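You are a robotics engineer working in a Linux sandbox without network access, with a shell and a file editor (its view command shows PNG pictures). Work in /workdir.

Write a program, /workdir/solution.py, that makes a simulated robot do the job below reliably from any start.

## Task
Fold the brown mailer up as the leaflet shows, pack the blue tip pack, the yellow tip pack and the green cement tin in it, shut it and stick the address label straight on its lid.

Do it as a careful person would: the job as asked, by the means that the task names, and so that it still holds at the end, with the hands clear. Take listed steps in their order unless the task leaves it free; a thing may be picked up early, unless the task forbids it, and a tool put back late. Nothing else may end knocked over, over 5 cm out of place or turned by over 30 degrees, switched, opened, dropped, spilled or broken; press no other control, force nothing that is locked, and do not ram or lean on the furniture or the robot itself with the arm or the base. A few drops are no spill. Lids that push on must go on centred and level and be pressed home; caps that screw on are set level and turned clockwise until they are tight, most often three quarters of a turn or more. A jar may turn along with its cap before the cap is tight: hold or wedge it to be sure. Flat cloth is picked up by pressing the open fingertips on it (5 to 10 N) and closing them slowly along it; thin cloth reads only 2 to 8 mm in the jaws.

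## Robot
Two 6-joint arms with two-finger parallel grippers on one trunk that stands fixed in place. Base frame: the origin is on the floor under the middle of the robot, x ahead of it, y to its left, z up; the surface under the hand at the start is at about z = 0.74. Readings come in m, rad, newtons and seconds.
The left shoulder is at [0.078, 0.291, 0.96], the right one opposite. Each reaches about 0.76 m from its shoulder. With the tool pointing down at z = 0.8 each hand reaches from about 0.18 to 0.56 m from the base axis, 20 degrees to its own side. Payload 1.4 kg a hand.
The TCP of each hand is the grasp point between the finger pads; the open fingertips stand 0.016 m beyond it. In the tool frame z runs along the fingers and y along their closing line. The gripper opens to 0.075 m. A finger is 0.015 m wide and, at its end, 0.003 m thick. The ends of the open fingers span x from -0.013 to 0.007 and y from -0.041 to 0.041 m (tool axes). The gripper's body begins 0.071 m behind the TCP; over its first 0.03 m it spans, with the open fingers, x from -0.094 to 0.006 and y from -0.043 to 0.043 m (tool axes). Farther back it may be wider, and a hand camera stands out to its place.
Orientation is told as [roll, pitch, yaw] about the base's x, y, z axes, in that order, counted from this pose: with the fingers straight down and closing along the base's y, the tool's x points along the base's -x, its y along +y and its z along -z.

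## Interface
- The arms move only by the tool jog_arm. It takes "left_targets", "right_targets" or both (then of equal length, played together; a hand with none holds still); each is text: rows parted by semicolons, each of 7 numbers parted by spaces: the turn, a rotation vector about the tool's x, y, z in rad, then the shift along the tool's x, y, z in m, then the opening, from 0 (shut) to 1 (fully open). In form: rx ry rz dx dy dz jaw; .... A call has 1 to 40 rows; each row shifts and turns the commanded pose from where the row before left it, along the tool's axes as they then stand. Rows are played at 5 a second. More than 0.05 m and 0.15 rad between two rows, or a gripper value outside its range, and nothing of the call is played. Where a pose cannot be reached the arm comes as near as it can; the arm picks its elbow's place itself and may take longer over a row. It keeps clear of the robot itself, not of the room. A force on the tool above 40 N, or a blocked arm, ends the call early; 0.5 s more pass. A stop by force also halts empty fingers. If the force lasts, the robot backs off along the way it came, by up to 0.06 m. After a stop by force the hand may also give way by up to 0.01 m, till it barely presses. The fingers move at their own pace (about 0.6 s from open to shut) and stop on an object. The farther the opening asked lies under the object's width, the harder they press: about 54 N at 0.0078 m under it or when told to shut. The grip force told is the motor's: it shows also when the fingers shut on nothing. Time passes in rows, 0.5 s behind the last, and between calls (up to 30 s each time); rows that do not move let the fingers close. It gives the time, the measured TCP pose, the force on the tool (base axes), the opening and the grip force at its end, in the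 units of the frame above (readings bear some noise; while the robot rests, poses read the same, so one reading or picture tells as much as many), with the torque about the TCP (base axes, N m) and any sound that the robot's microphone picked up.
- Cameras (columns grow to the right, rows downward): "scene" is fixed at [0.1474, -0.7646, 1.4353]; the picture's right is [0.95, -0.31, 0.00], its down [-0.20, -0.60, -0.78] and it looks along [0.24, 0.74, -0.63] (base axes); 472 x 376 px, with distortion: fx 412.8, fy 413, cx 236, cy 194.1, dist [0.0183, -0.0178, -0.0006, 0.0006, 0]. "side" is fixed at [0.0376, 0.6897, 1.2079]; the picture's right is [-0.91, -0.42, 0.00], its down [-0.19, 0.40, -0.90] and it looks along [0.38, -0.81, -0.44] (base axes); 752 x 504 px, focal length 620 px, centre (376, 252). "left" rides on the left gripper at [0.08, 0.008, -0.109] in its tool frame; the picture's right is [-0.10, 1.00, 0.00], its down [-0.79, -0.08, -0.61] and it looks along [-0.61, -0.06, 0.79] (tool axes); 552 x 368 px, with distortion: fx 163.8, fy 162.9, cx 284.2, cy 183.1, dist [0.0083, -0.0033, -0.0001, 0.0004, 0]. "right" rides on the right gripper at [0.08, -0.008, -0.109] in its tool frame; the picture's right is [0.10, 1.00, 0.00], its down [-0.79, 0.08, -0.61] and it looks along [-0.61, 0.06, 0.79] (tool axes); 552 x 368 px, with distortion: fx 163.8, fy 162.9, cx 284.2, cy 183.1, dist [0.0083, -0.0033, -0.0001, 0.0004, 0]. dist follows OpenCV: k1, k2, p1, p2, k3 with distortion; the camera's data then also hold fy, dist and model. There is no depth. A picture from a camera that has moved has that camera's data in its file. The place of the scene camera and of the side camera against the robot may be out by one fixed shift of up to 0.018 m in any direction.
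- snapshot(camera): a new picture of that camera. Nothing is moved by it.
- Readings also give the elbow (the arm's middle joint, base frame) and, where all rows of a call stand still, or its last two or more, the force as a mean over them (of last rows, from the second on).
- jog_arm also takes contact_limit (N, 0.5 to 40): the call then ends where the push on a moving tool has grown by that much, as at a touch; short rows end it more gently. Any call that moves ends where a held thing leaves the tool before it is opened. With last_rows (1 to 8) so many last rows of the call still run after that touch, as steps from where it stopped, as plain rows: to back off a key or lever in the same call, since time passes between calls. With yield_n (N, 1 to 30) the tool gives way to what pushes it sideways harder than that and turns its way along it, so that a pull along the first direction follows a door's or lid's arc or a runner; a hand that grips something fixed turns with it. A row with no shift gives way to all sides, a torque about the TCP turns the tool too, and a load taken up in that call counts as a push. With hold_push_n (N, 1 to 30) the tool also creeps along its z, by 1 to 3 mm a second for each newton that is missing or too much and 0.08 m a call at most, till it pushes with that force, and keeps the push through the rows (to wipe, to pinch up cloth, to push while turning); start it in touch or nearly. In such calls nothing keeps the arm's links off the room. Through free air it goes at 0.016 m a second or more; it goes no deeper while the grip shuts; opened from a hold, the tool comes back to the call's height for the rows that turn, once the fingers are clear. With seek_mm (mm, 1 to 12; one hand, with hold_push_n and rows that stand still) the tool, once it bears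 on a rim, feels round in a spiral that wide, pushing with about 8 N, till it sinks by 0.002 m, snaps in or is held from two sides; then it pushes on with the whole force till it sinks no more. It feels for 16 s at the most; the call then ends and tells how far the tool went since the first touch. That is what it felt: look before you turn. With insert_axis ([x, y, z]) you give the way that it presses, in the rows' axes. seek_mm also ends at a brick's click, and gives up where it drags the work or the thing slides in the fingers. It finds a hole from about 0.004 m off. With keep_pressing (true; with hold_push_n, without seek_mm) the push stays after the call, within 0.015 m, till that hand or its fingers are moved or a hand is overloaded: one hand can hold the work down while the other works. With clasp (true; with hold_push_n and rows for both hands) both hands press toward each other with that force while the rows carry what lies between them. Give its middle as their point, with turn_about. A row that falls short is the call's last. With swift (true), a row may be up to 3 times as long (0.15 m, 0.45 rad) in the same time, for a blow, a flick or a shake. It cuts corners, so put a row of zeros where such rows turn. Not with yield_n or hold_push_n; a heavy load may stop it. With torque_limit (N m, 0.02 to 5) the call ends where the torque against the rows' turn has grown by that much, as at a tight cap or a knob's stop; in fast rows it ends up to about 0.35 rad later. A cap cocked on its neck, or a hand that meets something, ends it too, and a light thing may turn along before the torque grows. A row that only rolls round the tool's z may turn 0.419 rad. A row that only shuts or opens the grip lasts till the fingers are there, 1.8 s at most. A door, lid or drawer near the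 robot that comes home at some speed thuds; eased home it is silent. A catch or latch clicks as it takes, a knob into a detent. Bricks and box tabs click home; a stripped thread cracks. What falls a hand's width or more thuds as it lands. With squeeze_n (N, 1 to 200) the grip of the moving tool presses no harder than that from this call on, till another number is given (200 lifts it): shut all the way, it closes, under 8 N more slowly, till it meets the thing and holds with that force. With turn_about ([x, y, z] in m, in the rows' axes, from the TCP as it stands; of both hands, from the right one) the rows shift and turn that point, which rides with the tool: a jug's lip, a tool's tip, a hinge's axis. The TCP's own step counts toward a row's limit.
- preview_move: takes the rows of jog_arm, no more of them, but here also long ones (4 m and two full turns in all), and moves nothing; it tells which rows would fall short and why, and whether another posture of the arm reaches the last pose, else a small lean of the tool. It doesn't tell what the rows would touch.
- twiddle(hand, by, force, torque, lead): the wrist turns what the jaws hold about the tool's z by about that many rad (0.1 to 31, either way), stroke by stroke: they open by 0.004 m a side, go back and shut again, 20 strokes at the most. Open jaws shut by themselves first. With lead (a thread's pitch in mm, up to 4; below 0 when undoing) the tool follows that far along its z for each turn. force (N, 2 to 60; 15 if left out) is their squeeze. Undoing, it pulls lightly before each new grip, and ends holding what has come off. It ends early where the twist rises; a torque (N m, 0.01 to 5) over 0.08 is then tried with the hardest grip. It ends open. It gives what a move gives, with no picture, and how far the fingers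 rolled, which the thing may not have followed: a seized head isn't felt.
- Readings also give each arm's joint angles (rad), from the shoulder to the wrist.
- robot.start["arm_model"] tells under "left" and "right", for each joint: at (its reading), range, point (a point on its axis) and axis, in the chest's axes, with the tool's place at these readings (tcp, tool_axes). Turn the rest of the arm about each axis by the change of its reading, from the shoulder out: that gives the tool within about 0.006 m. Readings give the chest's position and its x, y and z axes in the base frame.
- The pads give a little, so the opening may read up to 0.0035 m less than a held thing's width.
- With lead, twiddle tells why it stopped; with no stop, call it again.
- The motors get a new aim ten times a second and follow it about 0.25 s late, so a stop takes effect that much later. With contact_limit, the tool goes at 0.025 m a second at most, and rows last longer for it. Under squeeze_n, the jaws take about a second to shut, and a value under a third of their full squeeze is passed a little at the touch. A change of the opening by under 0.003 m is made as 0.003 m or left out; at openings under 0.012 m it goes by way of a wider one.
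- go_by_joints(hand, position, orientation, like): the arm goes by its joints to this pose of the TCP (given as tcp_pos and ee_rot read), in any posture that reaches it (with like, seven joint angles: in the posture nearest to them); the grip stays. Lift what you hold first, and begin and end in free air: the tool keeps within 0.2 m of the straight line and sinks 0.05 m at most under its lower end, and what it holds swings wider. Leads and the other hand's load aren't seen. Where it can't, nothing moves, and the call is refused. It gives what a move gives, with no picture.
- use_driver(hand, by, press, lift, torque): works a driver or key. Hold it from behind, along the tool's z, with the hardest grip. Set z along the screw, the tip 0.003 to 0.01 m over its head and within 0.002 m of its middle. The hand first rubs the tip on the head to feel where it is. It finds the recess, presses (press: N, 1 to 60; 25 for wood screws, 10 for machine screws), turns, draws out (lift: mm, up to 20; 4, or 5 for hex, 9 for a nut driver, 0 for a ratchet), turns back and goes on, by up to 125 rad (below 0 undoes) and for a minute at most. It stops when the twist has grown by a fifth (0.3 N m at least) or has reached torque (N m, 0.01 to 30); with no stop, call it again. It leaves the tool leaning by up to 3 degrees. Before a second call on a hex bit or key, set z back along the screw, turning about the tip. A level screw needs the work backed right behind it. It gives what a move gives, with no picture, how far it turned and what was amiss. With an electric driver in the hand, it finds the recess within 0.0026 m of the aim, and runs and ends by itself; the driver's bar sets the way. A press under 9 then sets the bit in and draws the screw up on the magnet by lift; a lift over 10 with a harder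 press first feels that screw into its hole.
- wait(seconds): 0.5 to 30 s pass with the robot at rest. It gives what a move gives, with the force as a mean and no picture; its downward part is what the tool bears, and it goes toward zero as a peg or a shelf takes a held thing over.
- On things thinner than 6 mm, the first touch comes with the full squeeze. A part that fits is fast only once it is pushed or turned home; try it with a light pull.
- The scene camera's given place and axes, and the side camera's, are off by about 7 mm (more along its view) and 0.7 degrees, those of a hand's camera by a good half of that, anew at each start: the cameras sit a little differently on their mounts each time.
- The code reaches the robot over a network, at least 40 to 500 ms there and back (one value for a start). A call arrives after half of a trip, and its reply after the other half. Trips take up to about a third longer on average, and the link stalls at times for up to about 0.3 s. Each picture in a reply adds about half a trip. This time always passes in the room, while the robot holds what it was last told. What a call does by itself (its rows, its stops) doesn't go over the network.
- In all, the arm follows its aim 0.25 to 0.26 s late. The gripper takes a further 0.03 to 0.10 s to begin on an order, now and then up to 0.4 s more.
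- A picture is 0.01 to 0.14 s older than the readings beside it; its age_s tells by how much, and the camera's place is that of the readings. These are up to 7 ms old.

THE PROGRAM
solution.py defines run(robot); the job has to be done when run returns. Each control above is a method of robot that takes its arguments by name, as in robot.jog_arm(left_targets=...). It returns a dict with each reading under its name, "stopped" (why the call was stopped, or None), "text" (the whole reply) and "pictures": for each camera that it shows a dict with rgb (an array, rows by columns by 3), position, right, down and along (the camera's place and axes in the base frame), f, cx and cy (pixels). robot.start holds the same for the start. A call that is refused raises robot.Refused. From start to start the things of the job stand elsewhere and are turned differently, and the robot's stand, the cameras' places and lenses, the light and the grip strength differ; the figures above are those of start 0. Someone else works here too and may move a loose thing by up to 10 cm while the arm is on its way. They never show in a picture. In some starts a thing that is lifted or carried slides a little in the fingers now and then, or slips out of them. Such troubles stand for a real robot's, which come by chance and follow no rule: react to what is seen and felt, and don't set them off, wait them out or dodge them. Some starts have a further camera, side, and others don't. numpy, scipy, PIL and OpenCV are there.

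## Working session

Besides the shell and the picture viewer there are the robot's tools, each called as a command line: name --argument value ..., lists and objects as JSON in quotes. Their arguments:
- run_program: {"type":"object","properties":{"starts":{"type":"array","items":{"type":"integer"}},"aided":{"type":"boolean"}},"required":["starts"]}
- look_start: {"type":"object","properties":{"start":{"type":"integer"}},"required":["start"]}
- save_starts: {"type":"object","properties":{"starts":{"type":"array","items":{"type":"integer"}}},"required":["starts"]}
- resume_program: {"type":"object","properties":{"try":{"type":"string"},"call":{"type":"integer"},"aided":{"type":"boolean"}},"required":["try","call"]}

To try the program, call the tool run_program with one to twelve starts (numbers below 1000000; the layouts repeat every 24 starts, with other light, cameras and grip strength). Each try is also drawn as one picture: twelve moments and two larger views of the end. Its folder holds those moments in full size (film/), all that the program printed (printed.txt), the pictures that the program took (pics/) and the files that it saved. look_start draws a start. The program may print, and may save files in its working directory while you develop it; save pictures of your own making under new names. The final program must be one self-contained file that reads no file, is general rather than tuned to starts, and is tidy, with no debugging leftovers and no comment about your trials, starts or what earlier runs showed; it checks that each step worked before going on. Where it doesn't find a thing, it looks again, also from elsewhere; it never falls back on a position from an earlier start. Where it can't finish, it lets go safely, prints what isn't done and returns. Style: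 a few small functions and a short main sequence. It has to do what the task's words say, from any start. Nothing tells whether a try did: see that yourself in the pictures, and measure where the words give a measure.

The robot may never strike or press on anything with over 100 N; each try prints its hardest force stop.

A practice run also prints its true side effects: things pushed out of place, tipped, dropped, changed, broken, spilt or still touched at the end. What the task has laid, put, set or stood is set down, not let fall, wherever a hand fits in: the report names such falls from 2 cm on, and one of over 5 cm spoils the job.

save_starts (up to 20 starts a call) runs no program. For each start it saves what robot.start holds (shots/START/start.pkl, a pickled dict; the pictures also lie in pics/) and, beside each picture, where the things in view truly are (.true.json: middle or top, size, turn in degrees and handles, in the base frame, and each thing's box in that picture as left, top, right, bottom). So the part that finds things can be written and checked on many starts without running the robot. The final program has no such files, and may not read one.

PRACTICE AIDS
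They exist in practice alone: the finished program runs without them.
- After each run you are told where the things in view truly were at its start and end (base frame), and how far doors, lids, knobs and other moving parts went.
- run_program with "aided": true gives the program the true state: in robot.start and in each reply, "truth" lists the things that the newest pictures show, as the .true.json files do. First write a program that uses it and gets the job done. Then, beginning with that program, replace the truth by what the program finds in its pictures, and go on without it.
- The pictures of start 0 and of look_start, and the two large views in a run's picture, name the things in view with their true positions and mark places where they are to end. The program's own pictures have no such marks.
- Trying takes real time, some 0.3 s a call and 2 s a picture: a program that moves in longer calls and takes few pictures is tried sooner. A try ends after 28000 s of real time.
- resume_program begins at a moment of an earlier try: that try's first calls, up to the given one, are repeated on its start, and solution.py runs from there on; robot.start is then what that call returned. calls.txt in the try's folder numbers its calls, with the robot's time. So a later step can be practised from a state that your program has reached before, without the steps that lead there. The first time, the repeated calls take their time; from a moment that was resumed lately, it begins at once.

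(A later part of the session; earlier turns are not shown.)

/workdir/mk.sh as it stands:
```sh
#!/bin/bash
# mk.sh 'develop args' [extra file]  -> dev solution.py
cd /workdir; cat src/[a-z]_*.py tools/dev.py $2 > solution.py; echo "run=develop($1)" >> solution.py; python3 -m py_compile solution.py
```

```bash
cd /workdir && ./mk.sh "peek=1,fine=tuple(range(12,23))" && tail -3 solution.py && cat tools/dev.py
```

```text
        except Failed as e: print('FAILED at stage',bot.stage,e); say('GAVE UP')
    return run
run=develop(peek=1,fine=tuple(range(12,23)))


import os, pickle, re, time
np.set_printoptions(precision=2,suppress=True,linewidth=200)
def mm(v): return '['+' '.join('%d'%x for x in np.round(np.array(v)*1e3))+']'
def pname(n):
    n=n[13:]
    return {'front wall':'front','back wall':'back'}.get(n) or n.replace(' wall top',' top').replace(' wall','').replace('lid wing','wing').replace('tuck flap','tuck').replace('lid tuck','tuck')
def angles_of(T):
    A={pname(n):t['now'] for n,t in T.items() if 'now' in t}; m=T.get('brown mailer')
    for n,t in T.items():
        w=pname(n).split()
        if m and len(w)==3 and w[2]=='ear' and w[1] not in A and abs(t['axis'][2])>.3:
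            a=np.array(t['axis'])*np.sign(t['axis'][2]); A[w[1]]=deg(np.arctan2(a[2],a@turn(Z,m['yaw'])@V*(1 if w[1]=='back' else -1)))
    return A
def short(n): return ''.join(w[0] for w in n.split()) if ' ' in n else n[:2].upper()
def notes(r): return ' // '.join(l for l in r['text'].split('\n') if l and not l.startswith(('t:','left_','right_','chest','left joints','right joints','stops so far')))
LOG=[None]
def say(*a):
    if LOG[0] is None: LOG[0]=open('log.txt','a',buffering=1)
    print(*a,file=LOG[0])
class Count:
    def __init__(s,r,n): s.r=r; s.n=n; s.start=r.start; s.Refused=r.Refused; s.truth=s.old={}
    def __getattr__(s,name):
        def f(**k):
            s.n+=1
            try: r=getattr(s.r,name)(**k)
            except s.Refused as e: say('  REFUSED',s.n,name,str(e)[:150]); raise
            if name=='go_by_joints': say('  anchor',s.n,k['hand'],mm(np.array(r[k['hand']+'_tcp_pos'])-k['position']),round(r['t']-s.bot.last['t'],1))
            if name=='snapshot':
                s.truth.update({t['name']:t for t in r.get('truth',[])})
                os.makedirs('views',exist_ok=True); pic=r['pictures'][k['camera']]
                pickle.dump((k['camera'],{**s.bot.last,**r,'pictures':{k['camera']:{**pic,'rgb':cv2.imencode('.png',pic['rgb'])[1]}}},s.bot.dump()),open('views/%03d.pkl'%s.n,'wb'))
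            else:
                s.old=s.truth or s.old; s.truth={}
                if notes(r): say('  NOTE',s.n,notes(r)[:160])
            return r
        return f
class Done(Exception): pass
class Dev(Labeller):
    sill=.3; first=last=ck=None; off=np.zeros(3); n_edges=0; shown={}; stage=0; dry=False
    def __init__(s,robot):
        start=robot.start; s.robot=Count(robot,0); s.robot.bot=s; s.skip=0
        if s.ck:
            d=pickle.load(open(s.ck,'rb')); d=d[2] if type(d) is tuple else d; s.robot.start={**start,'arm_model':d['am'],'pictures':dict.fromkeys(d['fixed']),'chest position':d['chest']}
        s.asleep=bool(s.ck); Labeller.__init__(s,s.robot); s.asleep=False; s.am=s.robot.start['arm_model']; s.chest=s.robot.start['chest position']
        if s.ck: s.restore(d); s.skip=s.stage+1; s.stage=0
    def anchor(s,h):
        if not s.asleep: return Labeller.anchor(s,h)
        s.command[h],s.wanted[h]=s.measured(h),s.joints(h)
    def dump(s):
        d={k:v for k,v in vars(s).items() if k not in('robot','arms','goal','things','last','skip','loads','watching','asleep')}
        return deepcopy(dict(d,goal={h:vars(g) for h,g in s.goal.items()},things={n:tuple(b) for n,b in s.things.items()},load=s.arms['left'].load,n=s.robot.n,rload=s.arms['right'].load,held={h:(vars(l.grip),*l[1:]) for h,l in s.loads.items()}))
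    def restore(s,d):
        d=deepcopy(d); s.state[:]=d.pop('state'); s.robot.n=d.pop('n'); s.arms['left'].load=d.pop('load'); s.arms['right'].load=d.pop('rload',np.zeros((0,4))); s.loads={h:Load(Aim(**l[0]),*l[1:]) for h,l in d.pop('held',{}).items()}; s.goal={h:Aim(**g) for h,g in d.pop('goal').items()}; s.things={n:Block(*b) for n,b in d.pop('things').items()}; vars(s).update(d); s.command={h:(*c[:2],s.goal[h].jaw) for h,c in s.command.items()}
    def persist(s,step,*a,**k):
        s.stage+=1
        if s.stage<s.skip: return
        name=getattr(step,'__name__',None) or step.func.__name__+' '+str(step.args[0])
        say('==',s.stage,name,'call',s.robot.n,'t',s.last['t'])
        def logged():
            try: return step()
            except Failed as e: say('  FAILED',s.robot.n,e); raise
        Labeller.persist(s,logged,*a,**{**k,**({'tries':s.tries} if s.tries else {})})
        if not s.dry: pickle.dump(s.dump(),open('ck%d.pkl'%s.stage,'wb'))
        if s.stage==s.stop: raise Done
    def pack_all(s):
        if s.skip<=14: return Labeller.pack_all(s)
        for u,floor in (.034, CARD), (-.034, CARD), (0, .021):
            waiting=sorted([n for n in ITEMS if n in s.things] or ITEMS,key=lambda n:n in s.things and s.stage+1>=s.skip and (s.best_grip(n) is None,s.things[n].centre[0]))
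            s.persist(partial(s.pack,waiting[0],u,floor),tries=5)
    def glance(s,kind):
        if not s.peek or s.fine and s.stage not in s.fine: return ''
        s.robot.truth={}; os.makedirs('peek',exist_ok=True); os.makedirs('views',exist_ok=True)
        for c in s.fixed[::-1][:s.peek]:
            s.robot.n+=1; r=s.robot.r.snapshot(camera=c); p=r['pictures'][c]; s.robot.truth.update({t['name']:t for t in r.get('truth',[])})
            v=View(c,p,np.ones(3),s.state[SLOTS[c]]); x,y=v.project(s.pose[1]+Z*.08).astype(int); k=int(.19*v.f/norm(v.position-s.pose[1]))
            cv2.imwrite('peek/%03d_%s.png'%(s.robot.n,kind),cv2.resize(cv2.getRectSubPix(p['rgb'][...,::-1].copy(),(2*k,2*k),(int(x),int(y))),(360,360),interpolation=cv2.INTER_CUBIC))
        if kind!='step': pickle.dump((None,None,s.dump()),open('views/%03d.pkl'%s.robot.n,'wb'))
        T=s.robot.truth; m=T.get('brown mailer'); A=angles_of(T)
        return '| '+(m and '%s %.0f tilt%g '%(mm(m['centre']),m['yaw'],m['tilt']) or '')+' '.join('%s%.0f'%(short(n),a) for n,a in sorted(A.items()) if n not in s.locked and abs(a)>2.5 and (s.stage not in(12,13) or n[:4]!=('righ' if s.stage==12 else 'left') or 'ear' in n))
    def snap(s,kind,cams=('right',),h='right',thing=LABEL):
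        os.makedirs('peek',exist_ok=True); os.makedirs('views',exist_ok=True); T={}
        for c in cams:
            s.robot.n+=1; r=s.robot.r.snapshot(camera=c); p=r['pictures'][c]; T.update({t['name']:t for t in r.get('truth',[])})
            pickle.dump((c,{**s.last,**r,'pictures':{c:{**p,'rgb':cv2.imencode('.png',p['rgb'])[1]}}},s.dump()),open('views/%03d.pkl'%s.robot.n,'wb'))
            v=View(c,p,np.ones(3),s.state[SLOTS[c]],*((s.arms[c],s.joints(c)) if c in HANDS else ())); w=s.felt(h).on(TIP).moved(*s.pose).p; x,y=v.project(w).astype(int); k=int(.085*v.f/norm(v.position-w))
            cv2.imwrite('peek/%03d_%s.png'%(s.robot.n,kind),cv2.resize(cv2.getRectSubPix(p['rgb'][...,::-1].copy(),(2*k,2*k),(int(x),int(y))),(360,360),interpolation=cv2.INTER_CUBIC))
        t=T.get(thing); say('  snap',s.robot.n,kind,s.tell(h),t and '| %s %.0f tilt%s'%(mm(t['centre']),t['yaw'],t.get('tilt')))
    def tell(s,h):
        f=s.felt(h); return '%s %s d%s F%s w%.1f'%(h[0],mm(f.p),mm(f.p-s.aim(h).p),mm(f.force/1e3),s.width(h)*1e3)
    def follow(s,hand,at,marks,*a,**k):
        try: Labeller.follow(s,hand,at,marks,*a,**k)
        finally: say('  follow',round(marks[-1]),s.tell(hand),s.glance('follow'))
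    def trace(s,kind,*a):
        T=s.robot.old if kind=='look' and len(a[0])>8 else s.robot.truth
        if kind=='count': s.n_edges=a[0]
        elif kind=='step':
            if s.stage in s.steps: say('   step',round(a[1]),s.tell(a[0]),s.tell(OTHER[a[0]]),s.glance('step'))
        elif kind=='travel':
            if a[2].max()>.7 or a[3][:,3:5].min()<0: say('  travel',a[0][0],'%.1f'%a[2].max(),'qtscogl'[a[2].argmax()],*(mm(x[3:5]) for x in (a[3][0],a[3].min(0),a[3][-1])))
        elif kind=='pair':
            gap=min(gap_between(a[0].true,a[1].true).min(),gap_between(a[0].told,a[1].told).min()) if a[0] is not a[1] else .099
            say('  pair',a[0].index,a[1].index,'%.2f'%a[0].margins[0],mm(a[0].margins[1:]),'%.2f'%a[1].margins[0],mm(a[1].margins[1:]),mm([gap]))
        elif kind=='look':
            m=T.get('brown mailer'); A=angles_of(T); e=''
            if m:
                d=s.state[POSE]-[*m['centre'][:2],m['yaw']]
                if len(a[0])>8: s.off=d; say('  offsets',*(deg(s.arms[h].error[:6]).round(1) for h in HANDS),d)
                d=d-s.off; e='err%s %.1f'%(mm(d[:2]),d[2])+(' TILT %g'%m['tilt'] if m['tilt'] else '')
            say('  look',s.robot.n,''.join(v.name[0] if v.name!='side' else 'S' for v in a[0][:5]),'q%.2f n%d'%(a[1],s.n_edges),mm(s.state[48:50]),'%.1f'%s.state[50],e,
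                ' '.join('%s%.0f'%(short(n),s.angles[n])+('(%.0f)'%A[n] if n in A else '') for n in CREASES if n not in s.locked and (abs(s.angles[n]-s.shown.get(n,0))>2.5 or abs(A.get(n,s.angles[n])-s.angles[n])>3.5 and n[-3:] not in('top','ner'))))
            s.shown={n:s.angles[n] if abs(s.angles[n]-s.shown.get(n,0))>2.5 else s.shown.get(n,0) for n in CREASES}
        elif kind=='found':
            b,t=s.things[a[0]],T.get(a[0]); say('  found',short(a[0]),'%.2f'%s.score,mm(b.centre[:2]),'%.0f'%b.yaw,*(['err',mm((b.centre-t['centre'])[:2]-s.off[:2]),'%.1f'%((b.yaw-t['yaw']-s.off[2]+90)%180-90)] if t else []))
        elif kind=='snap':
            if s.peek: s.snap(a[0],('right',) if a[0] in('lifted','held','up') else s.fixed[-1:])
        elif kind=='spot': s.score=a[1]
        elif kind=='plan': say('  plan',*('%.3f,%.3f,%.0f'%tuple(p) for p in a[0]),*map(short,a[1]))
        elif isinstance(a[0],str) and a[0] in HANDS: say('  '+kind,s.robot.n,s.tell(a[0]),s.glance(kind))
        else: say('  '+kind,*a)
Dev.stop=0
Dev.tries=Dev.peek=0; Dev.fine=Dev.steps=()
def develop(source=None,stage=0,stop=0,tries=0,peek=0,fine=(),view=0,todo='',steps=()):
    Dev.tries,Dev.peek,Dev.fine,Dev.steps=tries,peek,fine,steps
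    def run(robot):
        start=os.getcwd().split('start')[-1]; Dev.stop=stop; Dev.ck=source and f'/workdir/runs/{source}_start{start}/ck{stage}.pkl'
        if view: Dev.ck=f'/workdir/runs/{source}_start{start}/views/{view:03d}.pkl'
        bot=Dev(robot)
        try:
            if todo: bot.attempt=0; bot.stage=bot.skip-1; exec(todo,globals(),{'b':bot}); raise Done
            fold_up(bot); bot.pack_all(); shut(bot); label(bot); bot.back_off(); say('DONE',bot.last['t'])
            for c in bot.fixed: bot.view(c)
        except Done: say('STOP',bot.robot.n)
        except Failed as e: print('FAILED at stage',bot.stage,e); say('GAVE UP')
    return run
```

run_program --starts '[114,115,116,117,118,119,120,121,122,123,124,125]' --aided true

```text
start 114: the program ran to its end; ended at 1107 s after 676 calls; force stops 0; side effects: none; picture: runs/152_start114/film.png
truly, at the start (base frame, m): brown mailer middle [0.433, 0.022, 0.741], turned -90.0 degrees; blue tip pack middle [0.573, 0.335, 0.749], turned 121.0 degrees; brown mailer inside top [0.437, 0.021, 0.743], turned -90.0 degrees; yellow tip pack middle [0.604, 0.212, 0.749], turned -170.0 degrees; green cement tin middle [0.695, 0.352, 0.748], turned -35.0 degrees; address label middle [0.474, -0.315, 0.815], turned -78.0 degrees; brown mailer right front ear middle [0.341, -0.098, 0.741], turned to -0.0 degrees (shut 90.0, open 0.0); brown mailer left inner wall middle [0.434, 0.236, 0.741], turned to 0.0 degrees (shut 90.0, open 0.0); brown mailer left wall top middle [0.434, 0.196, 0.741], turned to 0.0 degrees (shut 90.0, open 0.0); brown mailer left front ear middle [0.342, 0.142, 0.741], turned to -0.0 degrees (shut 90.0, open 0.0); brown mailer right outer wall middle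 [0.433, -0.113, 0.741], turned to -0.0 degrees (shut 90.0, open 0.0); brown mailer left outer wall middle [0.434, 0.157, 0.741], turned to -0.0 degrees (shut 90.0, open 0.0); brown mailer right wall top middle [0.433, -0.153, 0.741], turned to 0.0 degrees (shut 90.0, open 0.0); brown mailer front wall middle [0.341, 0.022, 0.741], turned to -0.0 degrees (shut 90.0, open 0.0); brown mailer right inner wall middle [0.432, -0.193, 0.741], turned to 0.0 degrees (shut 90.0, open 0.0); brown mailer left back ear middle [0.525, 0.141, 0.741], turned to 0.0 degrees (shut 90.0, open 0.0)
truly, at the end (base frame, m): brown mailer middle [0.437, 0.008, 0.741], turned -45.0 degrees; address label middle [0.451, -0.006, 0.815], turned -45.0 degrees; label feeder middle [0.5, -0.31, 0.777], turned -78.0 degrees; brown mailer left wall top middle [0.37, 0.076, 0.815], turned to 90.2 degrees (shut 90.0, open 0.0); brown mailer left outer wall middle [0.367, 0.078, 0.778], turned to 89.6 degrees (shut 90.0, open 0.0); brown mailer left lid wing middle [0.377, 0.071, 0.785], turned to 89.2 degrees (shut 90.0, open 0.0); brown mailer left inner wall middle [0.372, 0.073, 0.779], turned to 89.3 degrees (shut 90.0, open 0.0); white dye bottle middle [0.385, -0.53, 0.782], turned -90.0 degrees; brown mailer left front ear middle [0.347, 0.053, 0.777], turned to 89.5 degrees (shut 90.0, open 0.0); brown mailer right front ear middle [0.482, -0.082, 0.777], turned to 89.5 degrees (shut 90.0, open 0.0); brown mailer front wall middle [0.397, -0.032, 0.778], turned to 89.3 degrees (shut 90.0, open 0.0); brown mailer tuck flap middle [0.399, -0.03, 0.777], turned to 88.2 degrees (shut 90.0, open 0.0); brown mailer right wall top middle [0.504, -0.059, 0.814], turned to 91.8 degrees (shut 90.0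, open 0.0); brown mailer lid middle [0.437, 0.008, 0.812], turned to 91.4 degrees (shut 90.0, open 0.0); brown mailer back wall middle [0.477, 0.048, 0.778], turned to 91.0 degrees (shut 90.0, open 0.0); brown mailer right lid wing middle [0.5, -0.052, 0.785], turned to 90.9 degrees (shut 90.0, open 0.0)
truly, parts that move: brown mailer right front ear turns from 90 (shut) to 0 (open) degrees: -0 at the start, -5.5 to 156.1 on the way, 89.5 at the end; brown mailer left inner wall turns from 90 (shut) to 0 (open) degrees: 0 at the start, 0 to 134 on the way, 89.3 at the end; brown mailer left wall top turns from 90 (shut) to 0 (open) degrees: 0 at the start, 0 to 94.7 on the way, 90.2 at the end; brown mailer left front ear turns from 90 (shut) to 0 (open) degrees: -0 at the start, -4.5 to 156.7 on the way, 89.5 at the end; brown mailer right outer wall turns from 90 (shut) to 0 (open) degrees: -0 at the start, -0 to 90.4 on the way, 89.6 at the end; brown mailer left outer wall turns from 90 (shut) to 0 (open) degrees: -0 at the start, -0 to 90.4 on the way, 89.6 at the end; brown mailer right wall top turns from 90 (shut) to 0 (open) degrees: 0 at the start, -2 to 94.9 on the way, 91.8 at the end; brown mailer front wall turns from 90 (shut) to 0 (open) degrees: -0 at the start, -0 to 137.4 on the way, 89.3 at the end

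start 115: the program ran to its end; ended at 1089 s after 680 calls; force stops 0; side effects: none; picture: runs/152_start115/film.png
truly, at the start (base frame, m): brown mailer middle [0.344, -0.01, 0.741], turned -103.0 degrees; blue tip pack middle [0.51, 0.196, 0.749], turned 97.0 degrees; brown mailer inside top [0.348, -0.011, 0.743], turned -103.0 degrees; yellow tip pack middle [0.639, 0.16, 0.749], turned -172.0 degrees; green cement tin middle [0.629, 0.246, 0.748], turned -64.0 degrees; address label middle [0.517, -0.43, 0.815], turned -83.0 degrees; brown mailer right outer wall middle [0.314, -0.142, 0.741], turned to -0.0 degrees (shut 90.0, open 0.0); brown mailer right front ear middle [0.228, -0.107, 0.741], turned to -0.0 degrees (shut 90.0, open 0.0); brown mailer right wall top middle [0.305, -0.18, 0.741], turned to 0.0 degrees (shut 90.0, open 0.0); brown mailer right back ear middle [0.407, -0.148, 0.741], turned to 0.0 degrees (shut 90.0, open 0.0); brown mailer front wall middle [0.254, 0.011, 0.741], turned to -0.0 degrees (shut 90.0, open 0.0); brown mailer back wall middle [0.435, -0.031, 0.741], turned to -0.0 degrees (shut 90.0, open 0.0); brown mailer right inner wall middle [0.296, -0.219, 0.741], turned to 0.0 degrees (shut 90.0, open 0.0); brown mailer right lid wing middle [0.498, -0.162, 0.741], turned to 0.0 degrees (shut 90.0, open 0.0); brown mailer lid middle [0.524, -0.051, 0.741], turned to -0.0 degrees (shut 90.0, open 0.0); brown mailer left outer wall middle [0.375, 0.122, 0.741], turned to -0.0 degrees (shut 90.0, open 0.0)
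truly, at the end (base frame, m): address label middle [0.445, -0.016, 0.815], turned -46.0 degrees; brown mailer left wall top middle [0.366, 0.068, 0.814], turned to 91.6 degrees (shut 90.0, open 0.0); brown mailer left outer wall middle [0.364, 0.071, 0.778], turned to 89.6 degrees (shut 90.0, open 0.0); brown mailer left lid wing middle [0.373, 0.064, 0.785], turned to 89.2 degrees (shut 90.0, open 0.0); brown mailer left inner wall middle [0.368, 0.066, 0.778], turned to 87.8 degrees (shut 90.0, open 0.0); brown mailer left front ear middle [0.343, 0.047, 0.777], turned to 89.5 degrees (shut 90.0, open 0.0); brown mailer right front ear middle [0.474, -0.091, 0.777], turned to 89.5 degrees (shut 90.0, open 0.0); brown mailer front wall middle [0.39, -0.04, 0.778], turned to 89.4 degrees (shut 90.0, open 0.0); brown mailer tuck flap middle [0.393, -0.038, 0.777], turned to 88.2 degrees (shut 90.0, open 0.0); label feeder middle [0.543, -0.427, 0.777], turned -83.0 degrees; brown mailer right wall top middle [0.497, -0.069, 0.814], turned to 91.1 degrees (shut 90.0, open 0.0); brown mailer right lid wing middle [0.493, -0.062, 0.785], turned to 89.2 degrees (shut 90.0, open 0.0); brown mailer lid middle [0.432, 0.0, 0.812], turned to 91.4 degrees (shut 90.0, open 0.0); brown mailer right outer wall middle [0.499, -0.072, 0.778], turned to 89.6 degrees (shut 90.0, open 0.0); brown mailer right inner wall middle [0.495, -0.067, 0.778], turned to 88.4 degrees (shut 90.0, open 0.0); brown mailer back wall middle [0.472, 0.038, 0.778], turned to 91.0 degrees (shut 90.0, open 0.0)
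truly, parts that move: brown mailer right outer wall turns from 90 (shut) to 0 (open) degrees: -0 at the start, -0 to 90.4 on the way, 89.6 at the end; brown mailer right front ear turns from 90 (shut) to 0 (open) degrees: -0 at the start, -8.3 to 156.5 on the way, 89.5 at the end; brown mailer right wall top turns from 90 (shut) to 0 (open) degrees: 0 at the start, -3.4 to 92.5 on the way, 91.1 at the end; brown mailer right back ear turns from 90 (shut) to 0 (open) degrees: 0 at the start, 0 to 172 on the way, 89.5 at the end; brown mailer front wall turns from 90 (shut) to 0 (open) degrees: -0 at the start, -0 to 139 on the way, 89.4 at the end; brown mailer back wall turns from 90 (shut) to 0 (open) degrees: -0 at the start, -0 to 91.1 on the way, 91 at the end; brown mailer right inner wall turns from 90 (shut) to 0 (open) degrees: 0 at the start, 0 to 138.3 on the way, 88.4 at the end; brown mailer right lid wing turns from 90 (shut) to 0 (open) degrees: 0 at the start, 0 to 166.6 on the way, 89.2 at the end
Trying again, as a move was cut short: stopped in row 1 (left hand): the held thing left the tool; the commanded pose is now the measured one.

start 116: the program ran to its end; ended at 1249 s after 633 calls; force stops 0; side effects: none; picture: runs/152_start116/film.png
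truly, at the start (base frame, m): brown mailer middle [0.356, -0.052, 0.741], turned -72.0 degrees; blue tip pack middle [0.292, 0.292, 0.749], turned -166.0 degrees; brown mailer inside top [0.36, -0.051, 0.743], turned -72.0 degrees; yellow tip pack middle [0.448, 0.286, 0.749], turned 148.0 degrees; green cement tin middle [0.575, 0.233, 0.748], turned -49.0 degrees; address label middle [0.54, -0.306, 0.815], turned -99.0 degrees; brown mailer front wall middle [0.268, -0.08, 0.741], turned to -0.0 degrees (shut 90.0, open 0.0); brown mailer left inner wall middle [0.291, 0.152, 0.741], turned to 0.0 degrees (shut 90.0, open 0.0); brown mailer left front ear middle [0.232, 0.035, 0.741], turned to -0.0 degrees (shut 90.0, open 0.0); brown mailer left wall top middle [0.303, 0.115, 0.741], turned to 0.0 degrees (shut 90.0, open 0.0); brown mailer left outer wall middle [0.315, 0.077, 0.741], turned to -0.0 degrees (shut 90.0, open 0.0); brown mailer left back ear middle [0.407, 0.091, 0.741], turned to 0.0 degrees (shut 90.0, open 0.0); brown mailer right front ear middle [0.305, -0.194, 0.741], turned to -0.0 degrees (shut 90.0, open 0.0); brown mailer back wall middle [0.445, -0.023, 0.741], turned to -0.0 degrees (shut 90.0, open 0.0); brown mailer left lid wing middle [0.496, 0.113, 0.741], turned to 0.0 degrees (shut 90.0, open 0.0); brown mailer right outer wall middle [0.397, -0.18, 0.741], turned to -0.0 degrees (shut 90.0, open 0.0)
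truly, at the end (base frame, m): address label middle [0.392, -0.03, 0.815], turned -88.0 degrees; brown mailer right wall top middle [0.399, -0.101, 0.814], turned to 91.7 degrees (shut 90.0, open 0.0); brown mailer left wall top middle [0.39, 0.089, 0.815], turned to 89.9 degrees (shut 90.0, open 0.0); brown mailer right front ear middle [0.368, -0.102, 0.777], turned to 89.5 degrees (shut 90.0, open 0.0); brown mailer right outer wall middle [0.4, -0.104, 0.778], turned to 89.6 degrees (shut 90.0, open 0.0); brown mailer right inner wall middle [0.399, -0.097, 0.778], turned to 87.7 degrees (shut 90.0, open 0.0); brown mailer right lid wing middle [0.401, -0.091, 0.785], turned to 93.4 degrees (shut 90.0, open 0.0); brown mailer left outer wall middle [0.39, 0.093, 0.778], turned to 89.6 degrees (shut 90.0, open 0.0); brown mailer left inner wall middle [0.39, 0.085, 0.779], turned to 89.5 degrees (shut 90.0, open 0.0); label feeder middle [0.565, -0.311, 0.777], turned -99.0 degrees; brown mailer lid middle [0.395, -0.006, 0.812], turned to 91.4 degrees (shut 90.0, open 0.0); white dye bottle middle [0.335, -0.58, 0.782], turned -90.0 degrees; brown mailer front wall middle [0.338, -0.009, 0.778], turned to 89.4 degrees (shut 90.0, open 0.0); brown mailer tuck flap middle [0.341, -0.009, 0.777], turned to 88.2 degrees (shut 90.0, open 0.0); dauber brush middle [0.445, -0.58, 0.778], turned 90.0 degrees; brown mailer back wall middle [0.45, -0.003, 0.778], turned to 91.0 degrees (shut 90.0, open 0.0)
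truly, parts that move: brown mailer front wall turns from 90 (shut) to 0 (open) degrees: -0 at the start, -0 to 139.3 on the way, 89.4 at the end; brown mailer left inner wall turns from 90 (shut) to 0 (open) degrees: 0 at the start, 0 to 140.5 on the way, 89.5 at the end; brown mailer left front ear turns from 90 (shut) to 0 (open) degrees: -0 at the start, -7.4 to 156.4 on the way, 89.5 at the end; brown mailer left wall top turns from 90 (shut) to 0 (open) degrees: 0 at the start, -3.6 to 94.9 on the way, 89.9 at the end; brown mailer left outer wall turns from 90 (shut) to 0 (open) degrees: -0 at the start, -0 to 90.5 on the way, 89.6 at the end; brown mailer left back ear turns from 90 (shut) to 0 (open) degrees: 0 at the start, 0 to 172 on the way, 89.5 at the end; brown mailer right front ear turns from 90 (shut) to 0 (open) degrees: -0 at the start, -8.5 to 156.3 on the way, 89.5 at the end; brown mailer back wall turns from 90 (shut) to 0 (open) degrees: -0 at the start, -0.1 to 91.1 on the way, 91 at the end
Trying again, as the right hand has run into the card.

start 117: the program ran to its end; ended at 1132 s after 703 calls; force stops 0; side effects: none; picture: runs/152_start117/film.png
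truly, at the start (base frame, m): brown mailer middle [0.287, 0.049, 0.741], turned -82.0 degrees; blue tip pack middle [0.416, 0.284, 0.749], turned 114.0 degrees; brown mailer inside top [0.29, 0.049, 0.743], turned -82.0 degrees; yellow tip pack middle [0.572, 0.223, 0.749], turned 4.0 degrees; green cement tin middle [0.549, 0.308, 0.748], turned -20.0 degrees; address label middle [0.267, -0.392, 0.815], turned -87.0 degrees; brown mailer right outer wall middle [0.305, -0.085, 0.741], turned to -0.0 degrees (shut 90.0, open 0.0); brown mailer right front ear middle [0.212, -0.083, 0.741], turned to -0.0 degrees (shut 90.0, open 0.0); brown mailer right wall top middle [0.31, -0.124, 0.741], turned to 0.0 degrees (shut 90.0, open 0.0); brown mailer front wall middle [0.195, 0.036, 0.741], turned to -0.0 degrees (shut 90.0, open 0.0); brown mailer right back ear middle [0.393, -0.058, 0.741], turned to 0.0 degrees (shut 90.0, open 0.0); brown mailer right inner wall middle [0.315, -0.163, 0.741], turned to 0.0 degrees (shut 90.0, open 0.0); brown mailer left back ear middle [0.361, 0.18, 0.741], turned to 0.0 degrees (shut 90.0, open 0.0); brown mailer left wall top middle [0.263, 0.222, 0.741], turned to 0.0 degrees (shut 90.0, open 0.0); brown mailer left outer wall middle [0.268, 0.183, 0.741], turned to -0.0 degrees (shut 90.0, open 0.0); brown mailer left inner wall middle [0.258, 0.261, 0.741], turned to 0.0 degrees (shut 90.0, open 0.0)
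truly, at the end (base frame, m): brown mailer middle [0.436, 0.001, 0.741], turned -49.0 degrees; address label middle [0.448, -0.015, 0.815], turned -50.0 degrees; label feeder middle [0.293, -0.39, 0.777], turned -87.0 degrees; brown mailer left wall top middle [0.374, 0.073, 0.814], turned to 90.8 degrees (shut 90.0, open 0.0); brown mailer left outer wall middle [0.372, 0.076, 0.778], turned to 89.6 degrees (shut 90.0, open 0.0); brown mailer left lid wing middle [0.381, 0.069, 0.785], turned to 89.2 degrees (shut 90.0, open 0.0); brown mailer left inner wall middle [0.377, 0.07, 0.778], turned to 88.6 degrees (shut 90.0, open 0.0); brown mailer left front ear middle [0.35, 0.053, 0.777], turned to 89.5 degrees (shut 90.0, open 0.0); brown mailer right wall top middle [0.498, -0.071, 0.814], turned to 91.6 degrees (shut 90.0, open 0.0); brown mailer front wall middle [0.393, -0.036, 0.778], turned to 89.3 degrees (shut 90.0, open 0.0); brown mailer tuck flap middle [0.395, -0.034, 0.777], turned to 88.3 degrees (shut 90.0, open 0.0); white dye bottle middle [0.285, -0.58, 0.782], turned -90.0 degrees; brown mailer right lid wing middle [0.494, -0.064, 0.785], turned to 89.4 degrees (shut 90.0, open 0.0); brown mailer right outer wall middle [0.5, -0.074, 0.778], turned to 89.6 degrees (shut 90.0, open 0.0); brown mailer right inner wall middle [0.496, -0.069, 0.778], turned to 87.8 degrees (shut 90.0, open 0.0); dauber brush middle [0.395, -0.58, 0.778], turned 90.0 degrees
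truly, parts that move: brown mailer right outer wall turns from 90 (shut) to 0 (open) degrees: -0 at the start, -0 to 90.4 on the way, 89.6 at the end; brown mailer right front ear turns from 90 (shut) to 0 (open) degrees: -0 at the start, -9.3 to 156.8 on the way, 89.5 at the end; brown mailer right wall top turns from 90 (shut) to 0 (open) degrees: 0 at the start, -3.6 to 94.7 on the way, 91.6 at the end; brown mailer front wall turns from 90 (shut) to 0 (open) degrees: -0 at the start, -0 to 139.4 on the way, 89.3 at the end; brown mailer right back ear turns from 90 (shut) to 0 (open) degrees: 0 at the start, 0 to 172 on the way, 89.5 at the end; brown mailer right inner wall turns from 90 (shut) to 0 (open) degrees: 0 at the start, 0 to 138.2 on the way, 87.8 at the end; brown mailer left back ear turns from 90 (shut) to 0 (open) degrees: 0 at the start, 0 to 172 on the way, 89.5 at the end; brown mailer left wall top turns from 90 (shut) to 0 (open) degrees: 0 at the start, -2.2 to 94.5 on the way, 90.8 at the end
Trying again, as the flat mailer is not to be made out.

start 118: the program ran to its end; ended at 1161 s after 739 calls; force stops 0; side effects: none; picture: runs/152_start118/film.png
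truly, at the start (base frame, m): brown mailer middle [0.342, -0.038, 0.741], turned -108.0 degrees; blue tip pack middle [0.281, 0.234, 0.749], turned 132.0 degrees; brown mailer inside top [0.346, -0.039, 0.743], turned -108.0 degrees; yellow tip pack middle [0.461, 0.235, 0.749], turned 24.0 degrees; green cement tin middle [0.535, 0.132, 0.748], turned 70.0 degrees; address label middle [0.494, -0.339, 0.815], turned -86.0 degrees; brown mailer left inner wall middle [0.408, 0.166, 0.741], turned to 0.0 degrees (shut 90.0, open 0.0); brown mailer left wall top middle [0.396, 0.129, 0.741], turned to 0.0 degrees (shut 90.0, open 0.0); brown mailer right outer wall middle [0.3, -0.166, 0.741], turned to -0.0 degrees (shut 90.0, open 0.0); brown mailer left front ear middle [0.292, 0.105, 0.741], turned to -0.0 degrees (shut 90.0, open 0.0); brown mailer left outer wall middle [0.383, 0.091, 0.741], turned to -0.0 degrees (shut 90.0, open 0.0); brown mailer front wall middle [0.254, -0.009, 0.741], turned to -0.0 degrees (shut 90.0, open 0.0); brown mailer right front ear middle [0.218, -0.124, 0.741], turned to -0.0 degrees (shut 90.0, open 0.0); brown mailer back wall middle [0.431, -0.066, 0.741], turned to -0.0 degrees (shut 90.0, open 0.0); brown mailer right back ear middle [0.392, -0.18, 0.741], turned to 0.0 degrees (shut 90.0, open 0.0); brown mailer right wall top middle [0.288, -0.204, 0.741], turned to 0.0 degrees (shut 90.0, open 0.0)
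truly, at the end (base frame, m): address label middle [0.4, -0.024, 0.815], turned -98.0 degrees; brown mailer lid middle [0.407, -0.001, 0.812], turned to 91.4 degrees (shut 90.0, open 0.0); brown mailer right wall top middle [0.41, -0.096, 0.814], turned to 90.5 degrees (shut 90.0, open 0.0); brown mailer left wall top middle [0.404, 0.094, 0.814], turned to 90.8 degrees (shut 90.0, open 0.0); brown mailer back wall middle [0.463, 0.001, 0.778], turned to 91.0 degrees (shut 90.0, open 0.0); brown mailer tuck flap middle [0.353, -0.003, 0.777], turned to 88.2 degrees (shut 90.0, open 0.0); brown mailer front wall middle [0.35, -0.003, 0.778], turned to 89.3 degrees (shut 90.0, open 0.0); brown mailer right lid wing middle [0.412, -0.088, 0.785], turned to 89.2 degrees (shut 90.0, open 0.0); brown mailer right inner wall middle [0.41, -0.092, 0.779], turned to 88.9 degrees (shut 90.0, open 0.0); brown mailer left inner wall middle [0.404, 0.09, 0.778], turned to 88.6 degrees (shut 90.0, open 0.0); brown mailer right outer wall middle [0.41, -0.1, 0.778], turned to 89.6 degrees (shut 90.0, open 0.0); brown mailer left outer wall middle [0.404, 0.097, 0.778], turned to 89.6 degrees (shut 90.0, open 0.0); brown mailer right front ear middle [0.378, -0.097, 0.777], turned to 89.5 degrees (shut 90.0, open 0.0); label feeder middle [0.52, -0.337, 0.777], turned -86.0 degrees; mailer leaflet middle [0.781, -0.111, 0.873], turned -93.0 degrees; white dye bottle middle [0.285, -0.63, 0.782], turned -90.0 degrees
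truly, parts that move: brown mailer left inner wall turns from 90 (shut) to 0 (open) degrees: 0 at the start, 0 to 135.8 on the way, 88.6 at the end; brown mailer left wall top turns from 90 (shut) to 0 (open) degrees: 0 at the start, -0.7 to 94.8 on the way, 90.8 at the end; brown mailer right outer wall turns from 90 (shut) to 0 (open) degrees: -0 at the start, -0 to 90.4 on the way, 89.6 at the end; brown mailer left front ear turns from 90 (shut) to 0 (open) degrees: -0 at the start, -6.7 to 155.9 on the way, 89.5 at the end; brown mailer left outer wall turns from 90 (shut) to 0 (open) degrees: -0 at the start, -0 to 90.4 on the way, 89.6 at the end; brown mailer front wall turns from 90 (shut) to 0 (open) degrees: -0 at the start, -0 to 138.6 on the way, 89.3 at the end; brown mailer right front ear turns from 90 (shut) to 0 (open) degrees: -0 at the start, -7.8 to 157.1 on the way, 89.5 at the end; brown mailer back wall turns from 90 (shut) to 0 (open) degrees: -0 at the start, -0 to 91.1 on the way, 91 at the end
Trying again, as the card is jammed.
Trying again, as the label is not straight on the lid.
Trying again, as the label is not straight on the lid.
FAILED at stage 22 the label is not straight on the lid

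start 119: the program ran to its end; ended at 962 s after 612 calls; force stops 0; side effects: none; picture: runs/152_start119/film.png
truly, at the start (base frame, m): brown mailer middle [0.439, -0.051, 0.741], turned -81.0 degrees; blue tip pack middle [0.416, 0.289, 0.749], turned 107.0 degrees; brown mailer inside top [0.443, -0.05, 0.743], turned -81.0 degrees; yellow tip pack middle [0.522, 0.287, 0.749], turned -9.0 degrees; green cement tin middle [0.562, 0.188, 0.748], turned 162.0 degrees; address label middle [0.571, -0.348, 0.815], turned -58.0 degrees; brown mailer front wall middle [0.348, -0.066, 0.741], turned to -0.0 degrees (shut 90.0, open 0.0); brown mailer right front ear middle [0.368, -0.184, 0.741], turned to -0.0 degrees (shut 90.0, open 0.0); brown mailer right outer wall middle [0.461, -0.184, 0.741], turned to -0.0 degrees (shut 90.0, open 0.0); brown mailer right wall top middle [0.467, -0.224, 0.741], turned to 0.0 degrees (shut 90.0, open 0.0); brown mailer left front ear middle [0.33, 0.053, 0.741], turned to -0.0 degrees (shut 90.0, open 0.0); brown mailer right inner wall middle [0.473, -0.262, 0.741], turned to 0.0 degrees (shut 90.0, open 0.0); brown mailer right back ear middle [0.549, -0.155, 0.741], turned to 0.0 degrees (shut 90.0, open 0.0); brown mailer left outer wall middle [0.418, 0.082, 0.741], turned to -0.0 degrees (shut 90.0, open 0.0); brown mailer back wall middle [0.531, -0.036, 0.741], turned to -0.0 degrees (shut 90.0, open 0.0); brown mailer left wall top middle [0.412, 0.122, 0.741], turned to 0.0 degrees (shut 90.0, open 0.0)
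truly, at the end (base frame, m): address label middle [0.444, -0.014, 0.815], turned -49.0 degrees; brown mailer left wall top middle [0.371, 0.069, 0.814], turned to 91.6 degrees (shut 90.0, open 0.0); brown mailer left outer wall middle [0.369, 0.072, 0.778], turned to 89.6 degrees (shut 90.0, open 0.0); brown mailer left lid wing middle [0.379, 0.064, 0.785], turned to 90.7 degrees (shut 90.0, open 0.0); brown mailer left inner wall middle [0.374, 0.066, 0.778], turned to 87.9 degrees (shut 90.0, open 0.0); brown mailer left front ear middle [0.348, 0.048, 0.777], turned to 89.5 degrees (shut 90.0, open 0.0); brown mailer front wall middle [0.392, -0.04, 0.778], turned to 89.4 degrees (shut 90.0, open 0.0); brown mailer right wall top middle [0.498, -0.073, 0.814], turned to 92.1 degrees (shut 90.0, open 0.0); brown mailer tuck flap middle [0.394, -0.038, 0.777], turned to 88.2 degrees (shut 90.0, open 0.0); white dye bottle middle [0.385, -0.58, 0.782], turned -90.0 degrees; brown mailer right outer wall middle [0.5, -0.076, 0.778], turned to 89.6 degrees (shut 90.0, open 0.0); label feeder middle [0.593, -0.334, 0.777], turned -58.0 degrees; brown mailer right inner wall middle [0.495, -0.07, 0.778], turned to 87.3 degrees (shut 90.0, open 0.0); brown mailer lid middle [0.435, -0.002, 0.812], turned to 91.4 degrees (shut 90.0, open 0.0); brown mailer back wall middle [0.476, 0.035, 0.778], turned to 91.0 degrees (shut 90.0, open 0.0); dauber brush middle [0.495, -0.58, 0.778], turned 90.0 degrees
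truly, parts that move: brown mailer front wall turns from 90 (shut) to 0 (open) degrees: -0 at the start, -0 to 138.9 on the way, 89.4 at the end; brown mailer right front ear turns from 90 (shut) to 0 (open) degrees: -0 at the start, -8.1 to 156 on the way, 89.5 at the end; brown mailer right outer wall turns from 90 (shut) to 0 (open) degrees: -0 at the start, -0 to 90.5 on the way, 89.6 at the end; brown mailer right wall top turns from 90 (shut) to 0 (open) degrees: 0 at the start, -3.4 to 94.9 on the way, 92.1 at the end; brown mailer left front ear turns from 90 (shut) to 0 (open) degrees: -0 at the start, -6.9 to 156.9 on the way, 89.5 at the end; brown mailer right inner wall turns from 90 (shut) to 0 (open) degrees: 0 at the start, 0 to 138 on the way, 87.3 at the end; brown mailer right back ear turns from 90 (shut) to 0 (open) degrees: 0 at the start, 0 to 172 on the way, 89.5 at the end; brown mailer left outer wall turns from 90 (shut) to 0 (open) degrees: -0 at the start, -0 to 90.5 on the way, 89.6 at the end

start 120: the program ran to its end; ended at 1117 s after 723 calls; force stops 0; side effects: none; picture: runs/152_start120/film.png
truly, at the start (base frame, m): brown mailer middle [0.39, -0.083, 0.741], turned -34.0 degrees; blue tip pack middle [0.248, 0.186, 0.749], turned -69.0 degrees; brown mailer inside top [0.392, -0.08, 0.743], turned -34.0 degrees; yellow tip pack middle [0.379, 0.224, 0.749], turned 100.0 degrees; green cement tin middle [0.645, 0.208, 0.748], turned 44.0 degrees; address label middle [0.302, -0.386, 0.815], turned -101.0 degrees; brown mailer front wall middle [0.338, -0.16, 0.741], turned to 0.0 degrees (shut 90.0, open 0.0); brown mailer left front ear middle [0.239, -0.092, 0.741], turned to -0.0 degrees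 (shut 90.0, open 0.0); brown mailer left back ear middle [0.342, 0.06, 0.741], turned to 0.0 degrees (shut 90.0, open 0.0); brown mailer left lid wing middle [0.398, 0.133, 0.741], turned to 0.0 degrees (shut 90.0, open 0.0); brown mailer left outer wall middle [0.278, -0.008, 0.741], turned to -0.0 degrees (shut 90.0, open 0.0); brown mailer left wall top middle [0.245, 0.014, 0.741], turned to 0.0 degrees (shut 90.0, open 0.0); brown mailer left inner wall middle [0.213, 0.036, 0.741], turned to 0.0 degrees (shut 90.0, open 0.0); brown mailer right front ear middle [0.439, -0.226, 0.741], turned to -0.0 degrees (shut 90.0, open 0.0); brown mailer back wall middle [0.442, -0.006, 0.741], turned to -0.0 degrees (shut 90.0, open 0.0); brown mailer right outer wall middle [0.502, -0.159, 0.741], turned to -0.0 degrees (shut 90.0, open 0.0)
truly, at the end (base frame, m): address label middle [0.4, -0.027, 0.815], turned -86.0 degrees; label feeder middle [0.328, -0.391, 0.777], turned -101.0 degrees; brown mailer right wall top middle [0.408, -0.098, 0.814], turned to 91.9 degrees (shut 90.0, open 0.0); brown mailer left wall top middle [0.394, 0.092, 0.814], turned to 90.6 degrees (shut 90.0, open 0.0); brown mailer right front ear middle [0.376, -0.101, 0.777], turned to 89.5 degrees (shut 90.0, open 0.0); brown mailer right outer wall middle [0.408, -0.102, 0.778], turned to 89.6 degrees (shut 90.0, open 0.0); brown mailer left outer wall middle [0.394, 0.095, 0.778], turned to 89.6 degrees (shut 90.0, open 0.0); brown mailer right lid wing middle [0.409, -0.09, 0.785], turned to 89.2 degrees (shut 90.0, open 0.0); brown mailer right inner wall middle [0.408, -0.095, 0.778], turned to 87.5 degrees (shut 90.0, open 0.0); brown mailer left inner wall middle [0.395, 0.088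, 0.778], turned to 88.8 degrees (shut 90.0, open 0.0); brown mailer lid middle [0.401, -0.003, 0.812], turned to 91.4 degrees (shut 90.0, open 0.0); brown mailer front wall middle [0.344, -0.008, 0.778], turned to 89.3 degrees (shut 90.0, open 0.0); brown mailer tuck flap middle [0.347, -0.007, 0.777], turned to 88.3 degrees (shut 90.0, open 0.0); white dye bottle middle [0.285, -0.63, 0.782], turned -90.0 degrees; brown mailer back wall middle [0.457, 0.001, 0.778], turned to 91.0 degrees (shut 90.0, open 0.0); dauber brush middle [0.395, -0.63, 0.778], turned 90.0 degrees
truly, parts that move: brown mailer front wall turns from 90 (shut) to 0 (open) degrees: 0 at the start, 0 to 138.5 on the way, 89.3 at the end; brown mailer left front ear turns from 90 (shut) to 0 (open) degrees: -0 at the start, -6.4 to 156.2 on the way, 89.5 at the end; brown mailer left back ear turns from 90 (shut) to 0 (open) degrees: 0 at the start, 0 to 172 on the way, 89.5 at the end; brown mailer left lid wing turns from 90 (shut) to 0 (open) degrees: 0 at the start, 0 to 163.5 on the way, 89.2 at the end; brown mailer left outer wall turns from 90 (shut) to 0 (open) degrees: -0 at the start, -0 to 90.4 on the way, 89.6 at the end; brown mailer left wall top turns from 90 (shut) to 0 (open) degrees: 0 at the start, -3.6 to 94.4 on the way, 90.6 at the end; brown mailer left inner wall turns from 90 (shut) to 0 (open) degrees: 0 at the start, 0 to 138.2 on the way, 88.8 at the end; brown mailer right front ear turns from 90 (shut) to 0 (open) degrees: -0 at the start, -7.4 to 156.4 on the way, 89.5 at the end

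start 121: the program ran to its end; ended at 600 s after 452 calls; force stops 0; side effects: parcel is still touched; picture: runs/152_start121/film.png
truly, at the start (base frame, m): brown mailer middle [0.319, -0.118, 0.741], turned -102.0 degrees; blue tip pack middle [0.465, 0.061, 0.749], turned -6.0 degrees; brown mailer inside top [0.323, -0.119, 0.743], turned -102.0 degrees; yellow tip pack middle [0.243, 0.206, 0.749], turned -55.0 degrees; green cement tin middle [0.582, 0.113, 0.748], turned 31.0 degrees; address label middle [0.361, -0.481, 0.815], turned -68.0 degrees; brown mailer right outer wall middle [0.291, -0.25, 0.741], turned to -0.0 degrees (shut 90.0, open 0.0); brown mailer right wall top middle [0.283, -0.289, 0.741], turned to 0.0 degrees (shut 90.0, open 0.0); brown mailer right back ear middle [0.384, -0.255, 0.741], turned to 0.0 degrees (shut 90.0, open 0.0); brown mailer right inner wall middle [0.275, -0.328, 0.741], turned to 0.0 degrees (shut 90.0, open 0.0); brown mailer right front ear middle [0.205, -0.217, 0.741], turned to -0.0 degrees (shut 90.0, open 0.0); brown mailer back wall middle [0.41, -0.137, 0.741], turned to -0.0 degrees (shut 90.0, open 0.0); brown mailer right lid wing middle [0.476, -0.268, 0.741], turned to 0.0 degrees (shut 90.0, open 0.0); brown mailer front wall middle [0.228, -0.099, 0.741], turned to -0.0 degrees (shut 90.0, open 0.0); brown mailer lid middle [0.5, -0.156, 0.741], turned to -0.0 degrees (shut 90.0, open 0.0); label feeder middle [0.385, -0.471, 0.777], turned -68.0 degrees
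truly, at the end (base frame, m): brown mailer middle [0.406, -0.007, 0.741], turned -86.0 degrees; blue tip pack middle [0.511, 0.196, 0.749], turned -6.0 degrees; brown mailer inside top [0.41, -0.007, 0.743], turned -86.0 degrees; yellow tip pack middle [0.243, 0.206, 0.749], turned -55.0 degrees; green cement tin middle [0.629, 0.175, 0.749], turned 31.0 degrees; address label middle [0.361, -0.481, 0.815], turned -68.0 degrees; brown mailer right front ear middle [0.329, -0.127, 0.767], turned to 39.3 degrees (shut 90.0, open 0.0); brown mailer left outer wall middle [0.397, 0.128, 0.742], turned to 0.0 degrees (shut 90.0, open 0.0); brown mailer front wall middle [0.315, -0.013, 0.752], turned to 16.5 degrees (shut 90.0, open 0.0); brown mailer right outer wall middle [0.415, -0.142, 0.742], turned to 0.0 degrees (shut 90.0, open 0.0); brown mailer left front ear middle [0.308, 0.106, 0.751], turned to 0.0 degrees (shut 90.0, open 0.0); brown mailer right wall top middle [0.418, -0.182, 0.742], turned to 0.1 degrees (shut 90.0, open 0.0); brown mailer back wall middle [0.499, -0.001, 0.741], turned to -0.0 degrees (shut 90.0, open 0.0); brown mailer left wall top middle [0.394, 0.167, 0.742], turned to 0.1 degrees (shut 90.0, open 0.0); brown mailer left back ear middle [0.489, 0.119, 0.742], turned to 0.3 degrees (shut 90.0, open 0.0); brown mailer right inner wall middle [0.421, -0.221, 0.742], turned to -0.0 degrees (shut 90.0, open 0.0)
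truly, parts that move: brown mailer right outer wall turns from 90 (shut) to 0 (open) degrees: -0 at the start, -0 to -0 on the way, 0 at the end; brown mailer right wall top turns from 90 (shut) to 0 (open) degrees: 0 at the start, 0 to 0.1 on the way, 0.1 at the end; brown mailer right back ear turns from 90 (shut) to 0 (open) degrees: 0 at the start, 0 to 0 on the way, 0 at the end; brown mailer right inner wall turns from 90 (shut) to 0 (open) degrees: 0 at the start, 0 to 0 on the way, -0 at the end; brown mailer right front ear turns from 90 (shut) to 0 (open) degrees: -0 at the start, -0 to 54.8 on the way, 39.3 at the end; brown mailer back wall turns from 90 (shut) to 0 (open) degrees: -0 at the start, -0 to -0 on the way, -0 at the end; brown mailer right lid wing turns from 90 (shut) to 0 (open) degrees: 0 at the start, 0 to 0 on the way, 0 at the end; brown mailer front wall turns from 90 (shut) to 0 (open) degrees: -0 at the start, -0 to 41.5 on the way, 16.5 at the end
Trying again, as the right hand missed its grip.
Trying again, as the right hand missed its grip.
Trying again, as the right hand missed its grip.
Trying again, as the right hand missed its grip.
Trying again, as the right hand missed its grip.
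Trying again, as the right hand missed its grip.
Trying again, as the right hand missed its grip.
Trying again, as the right hand missed its grip.
FAILED at stage 4 the right hand missed its grip

start 122: the program ran to its end; ended at 1161 s after 698 calls; force stops 0; side effects: none; picture: runs/152_start122/film.png
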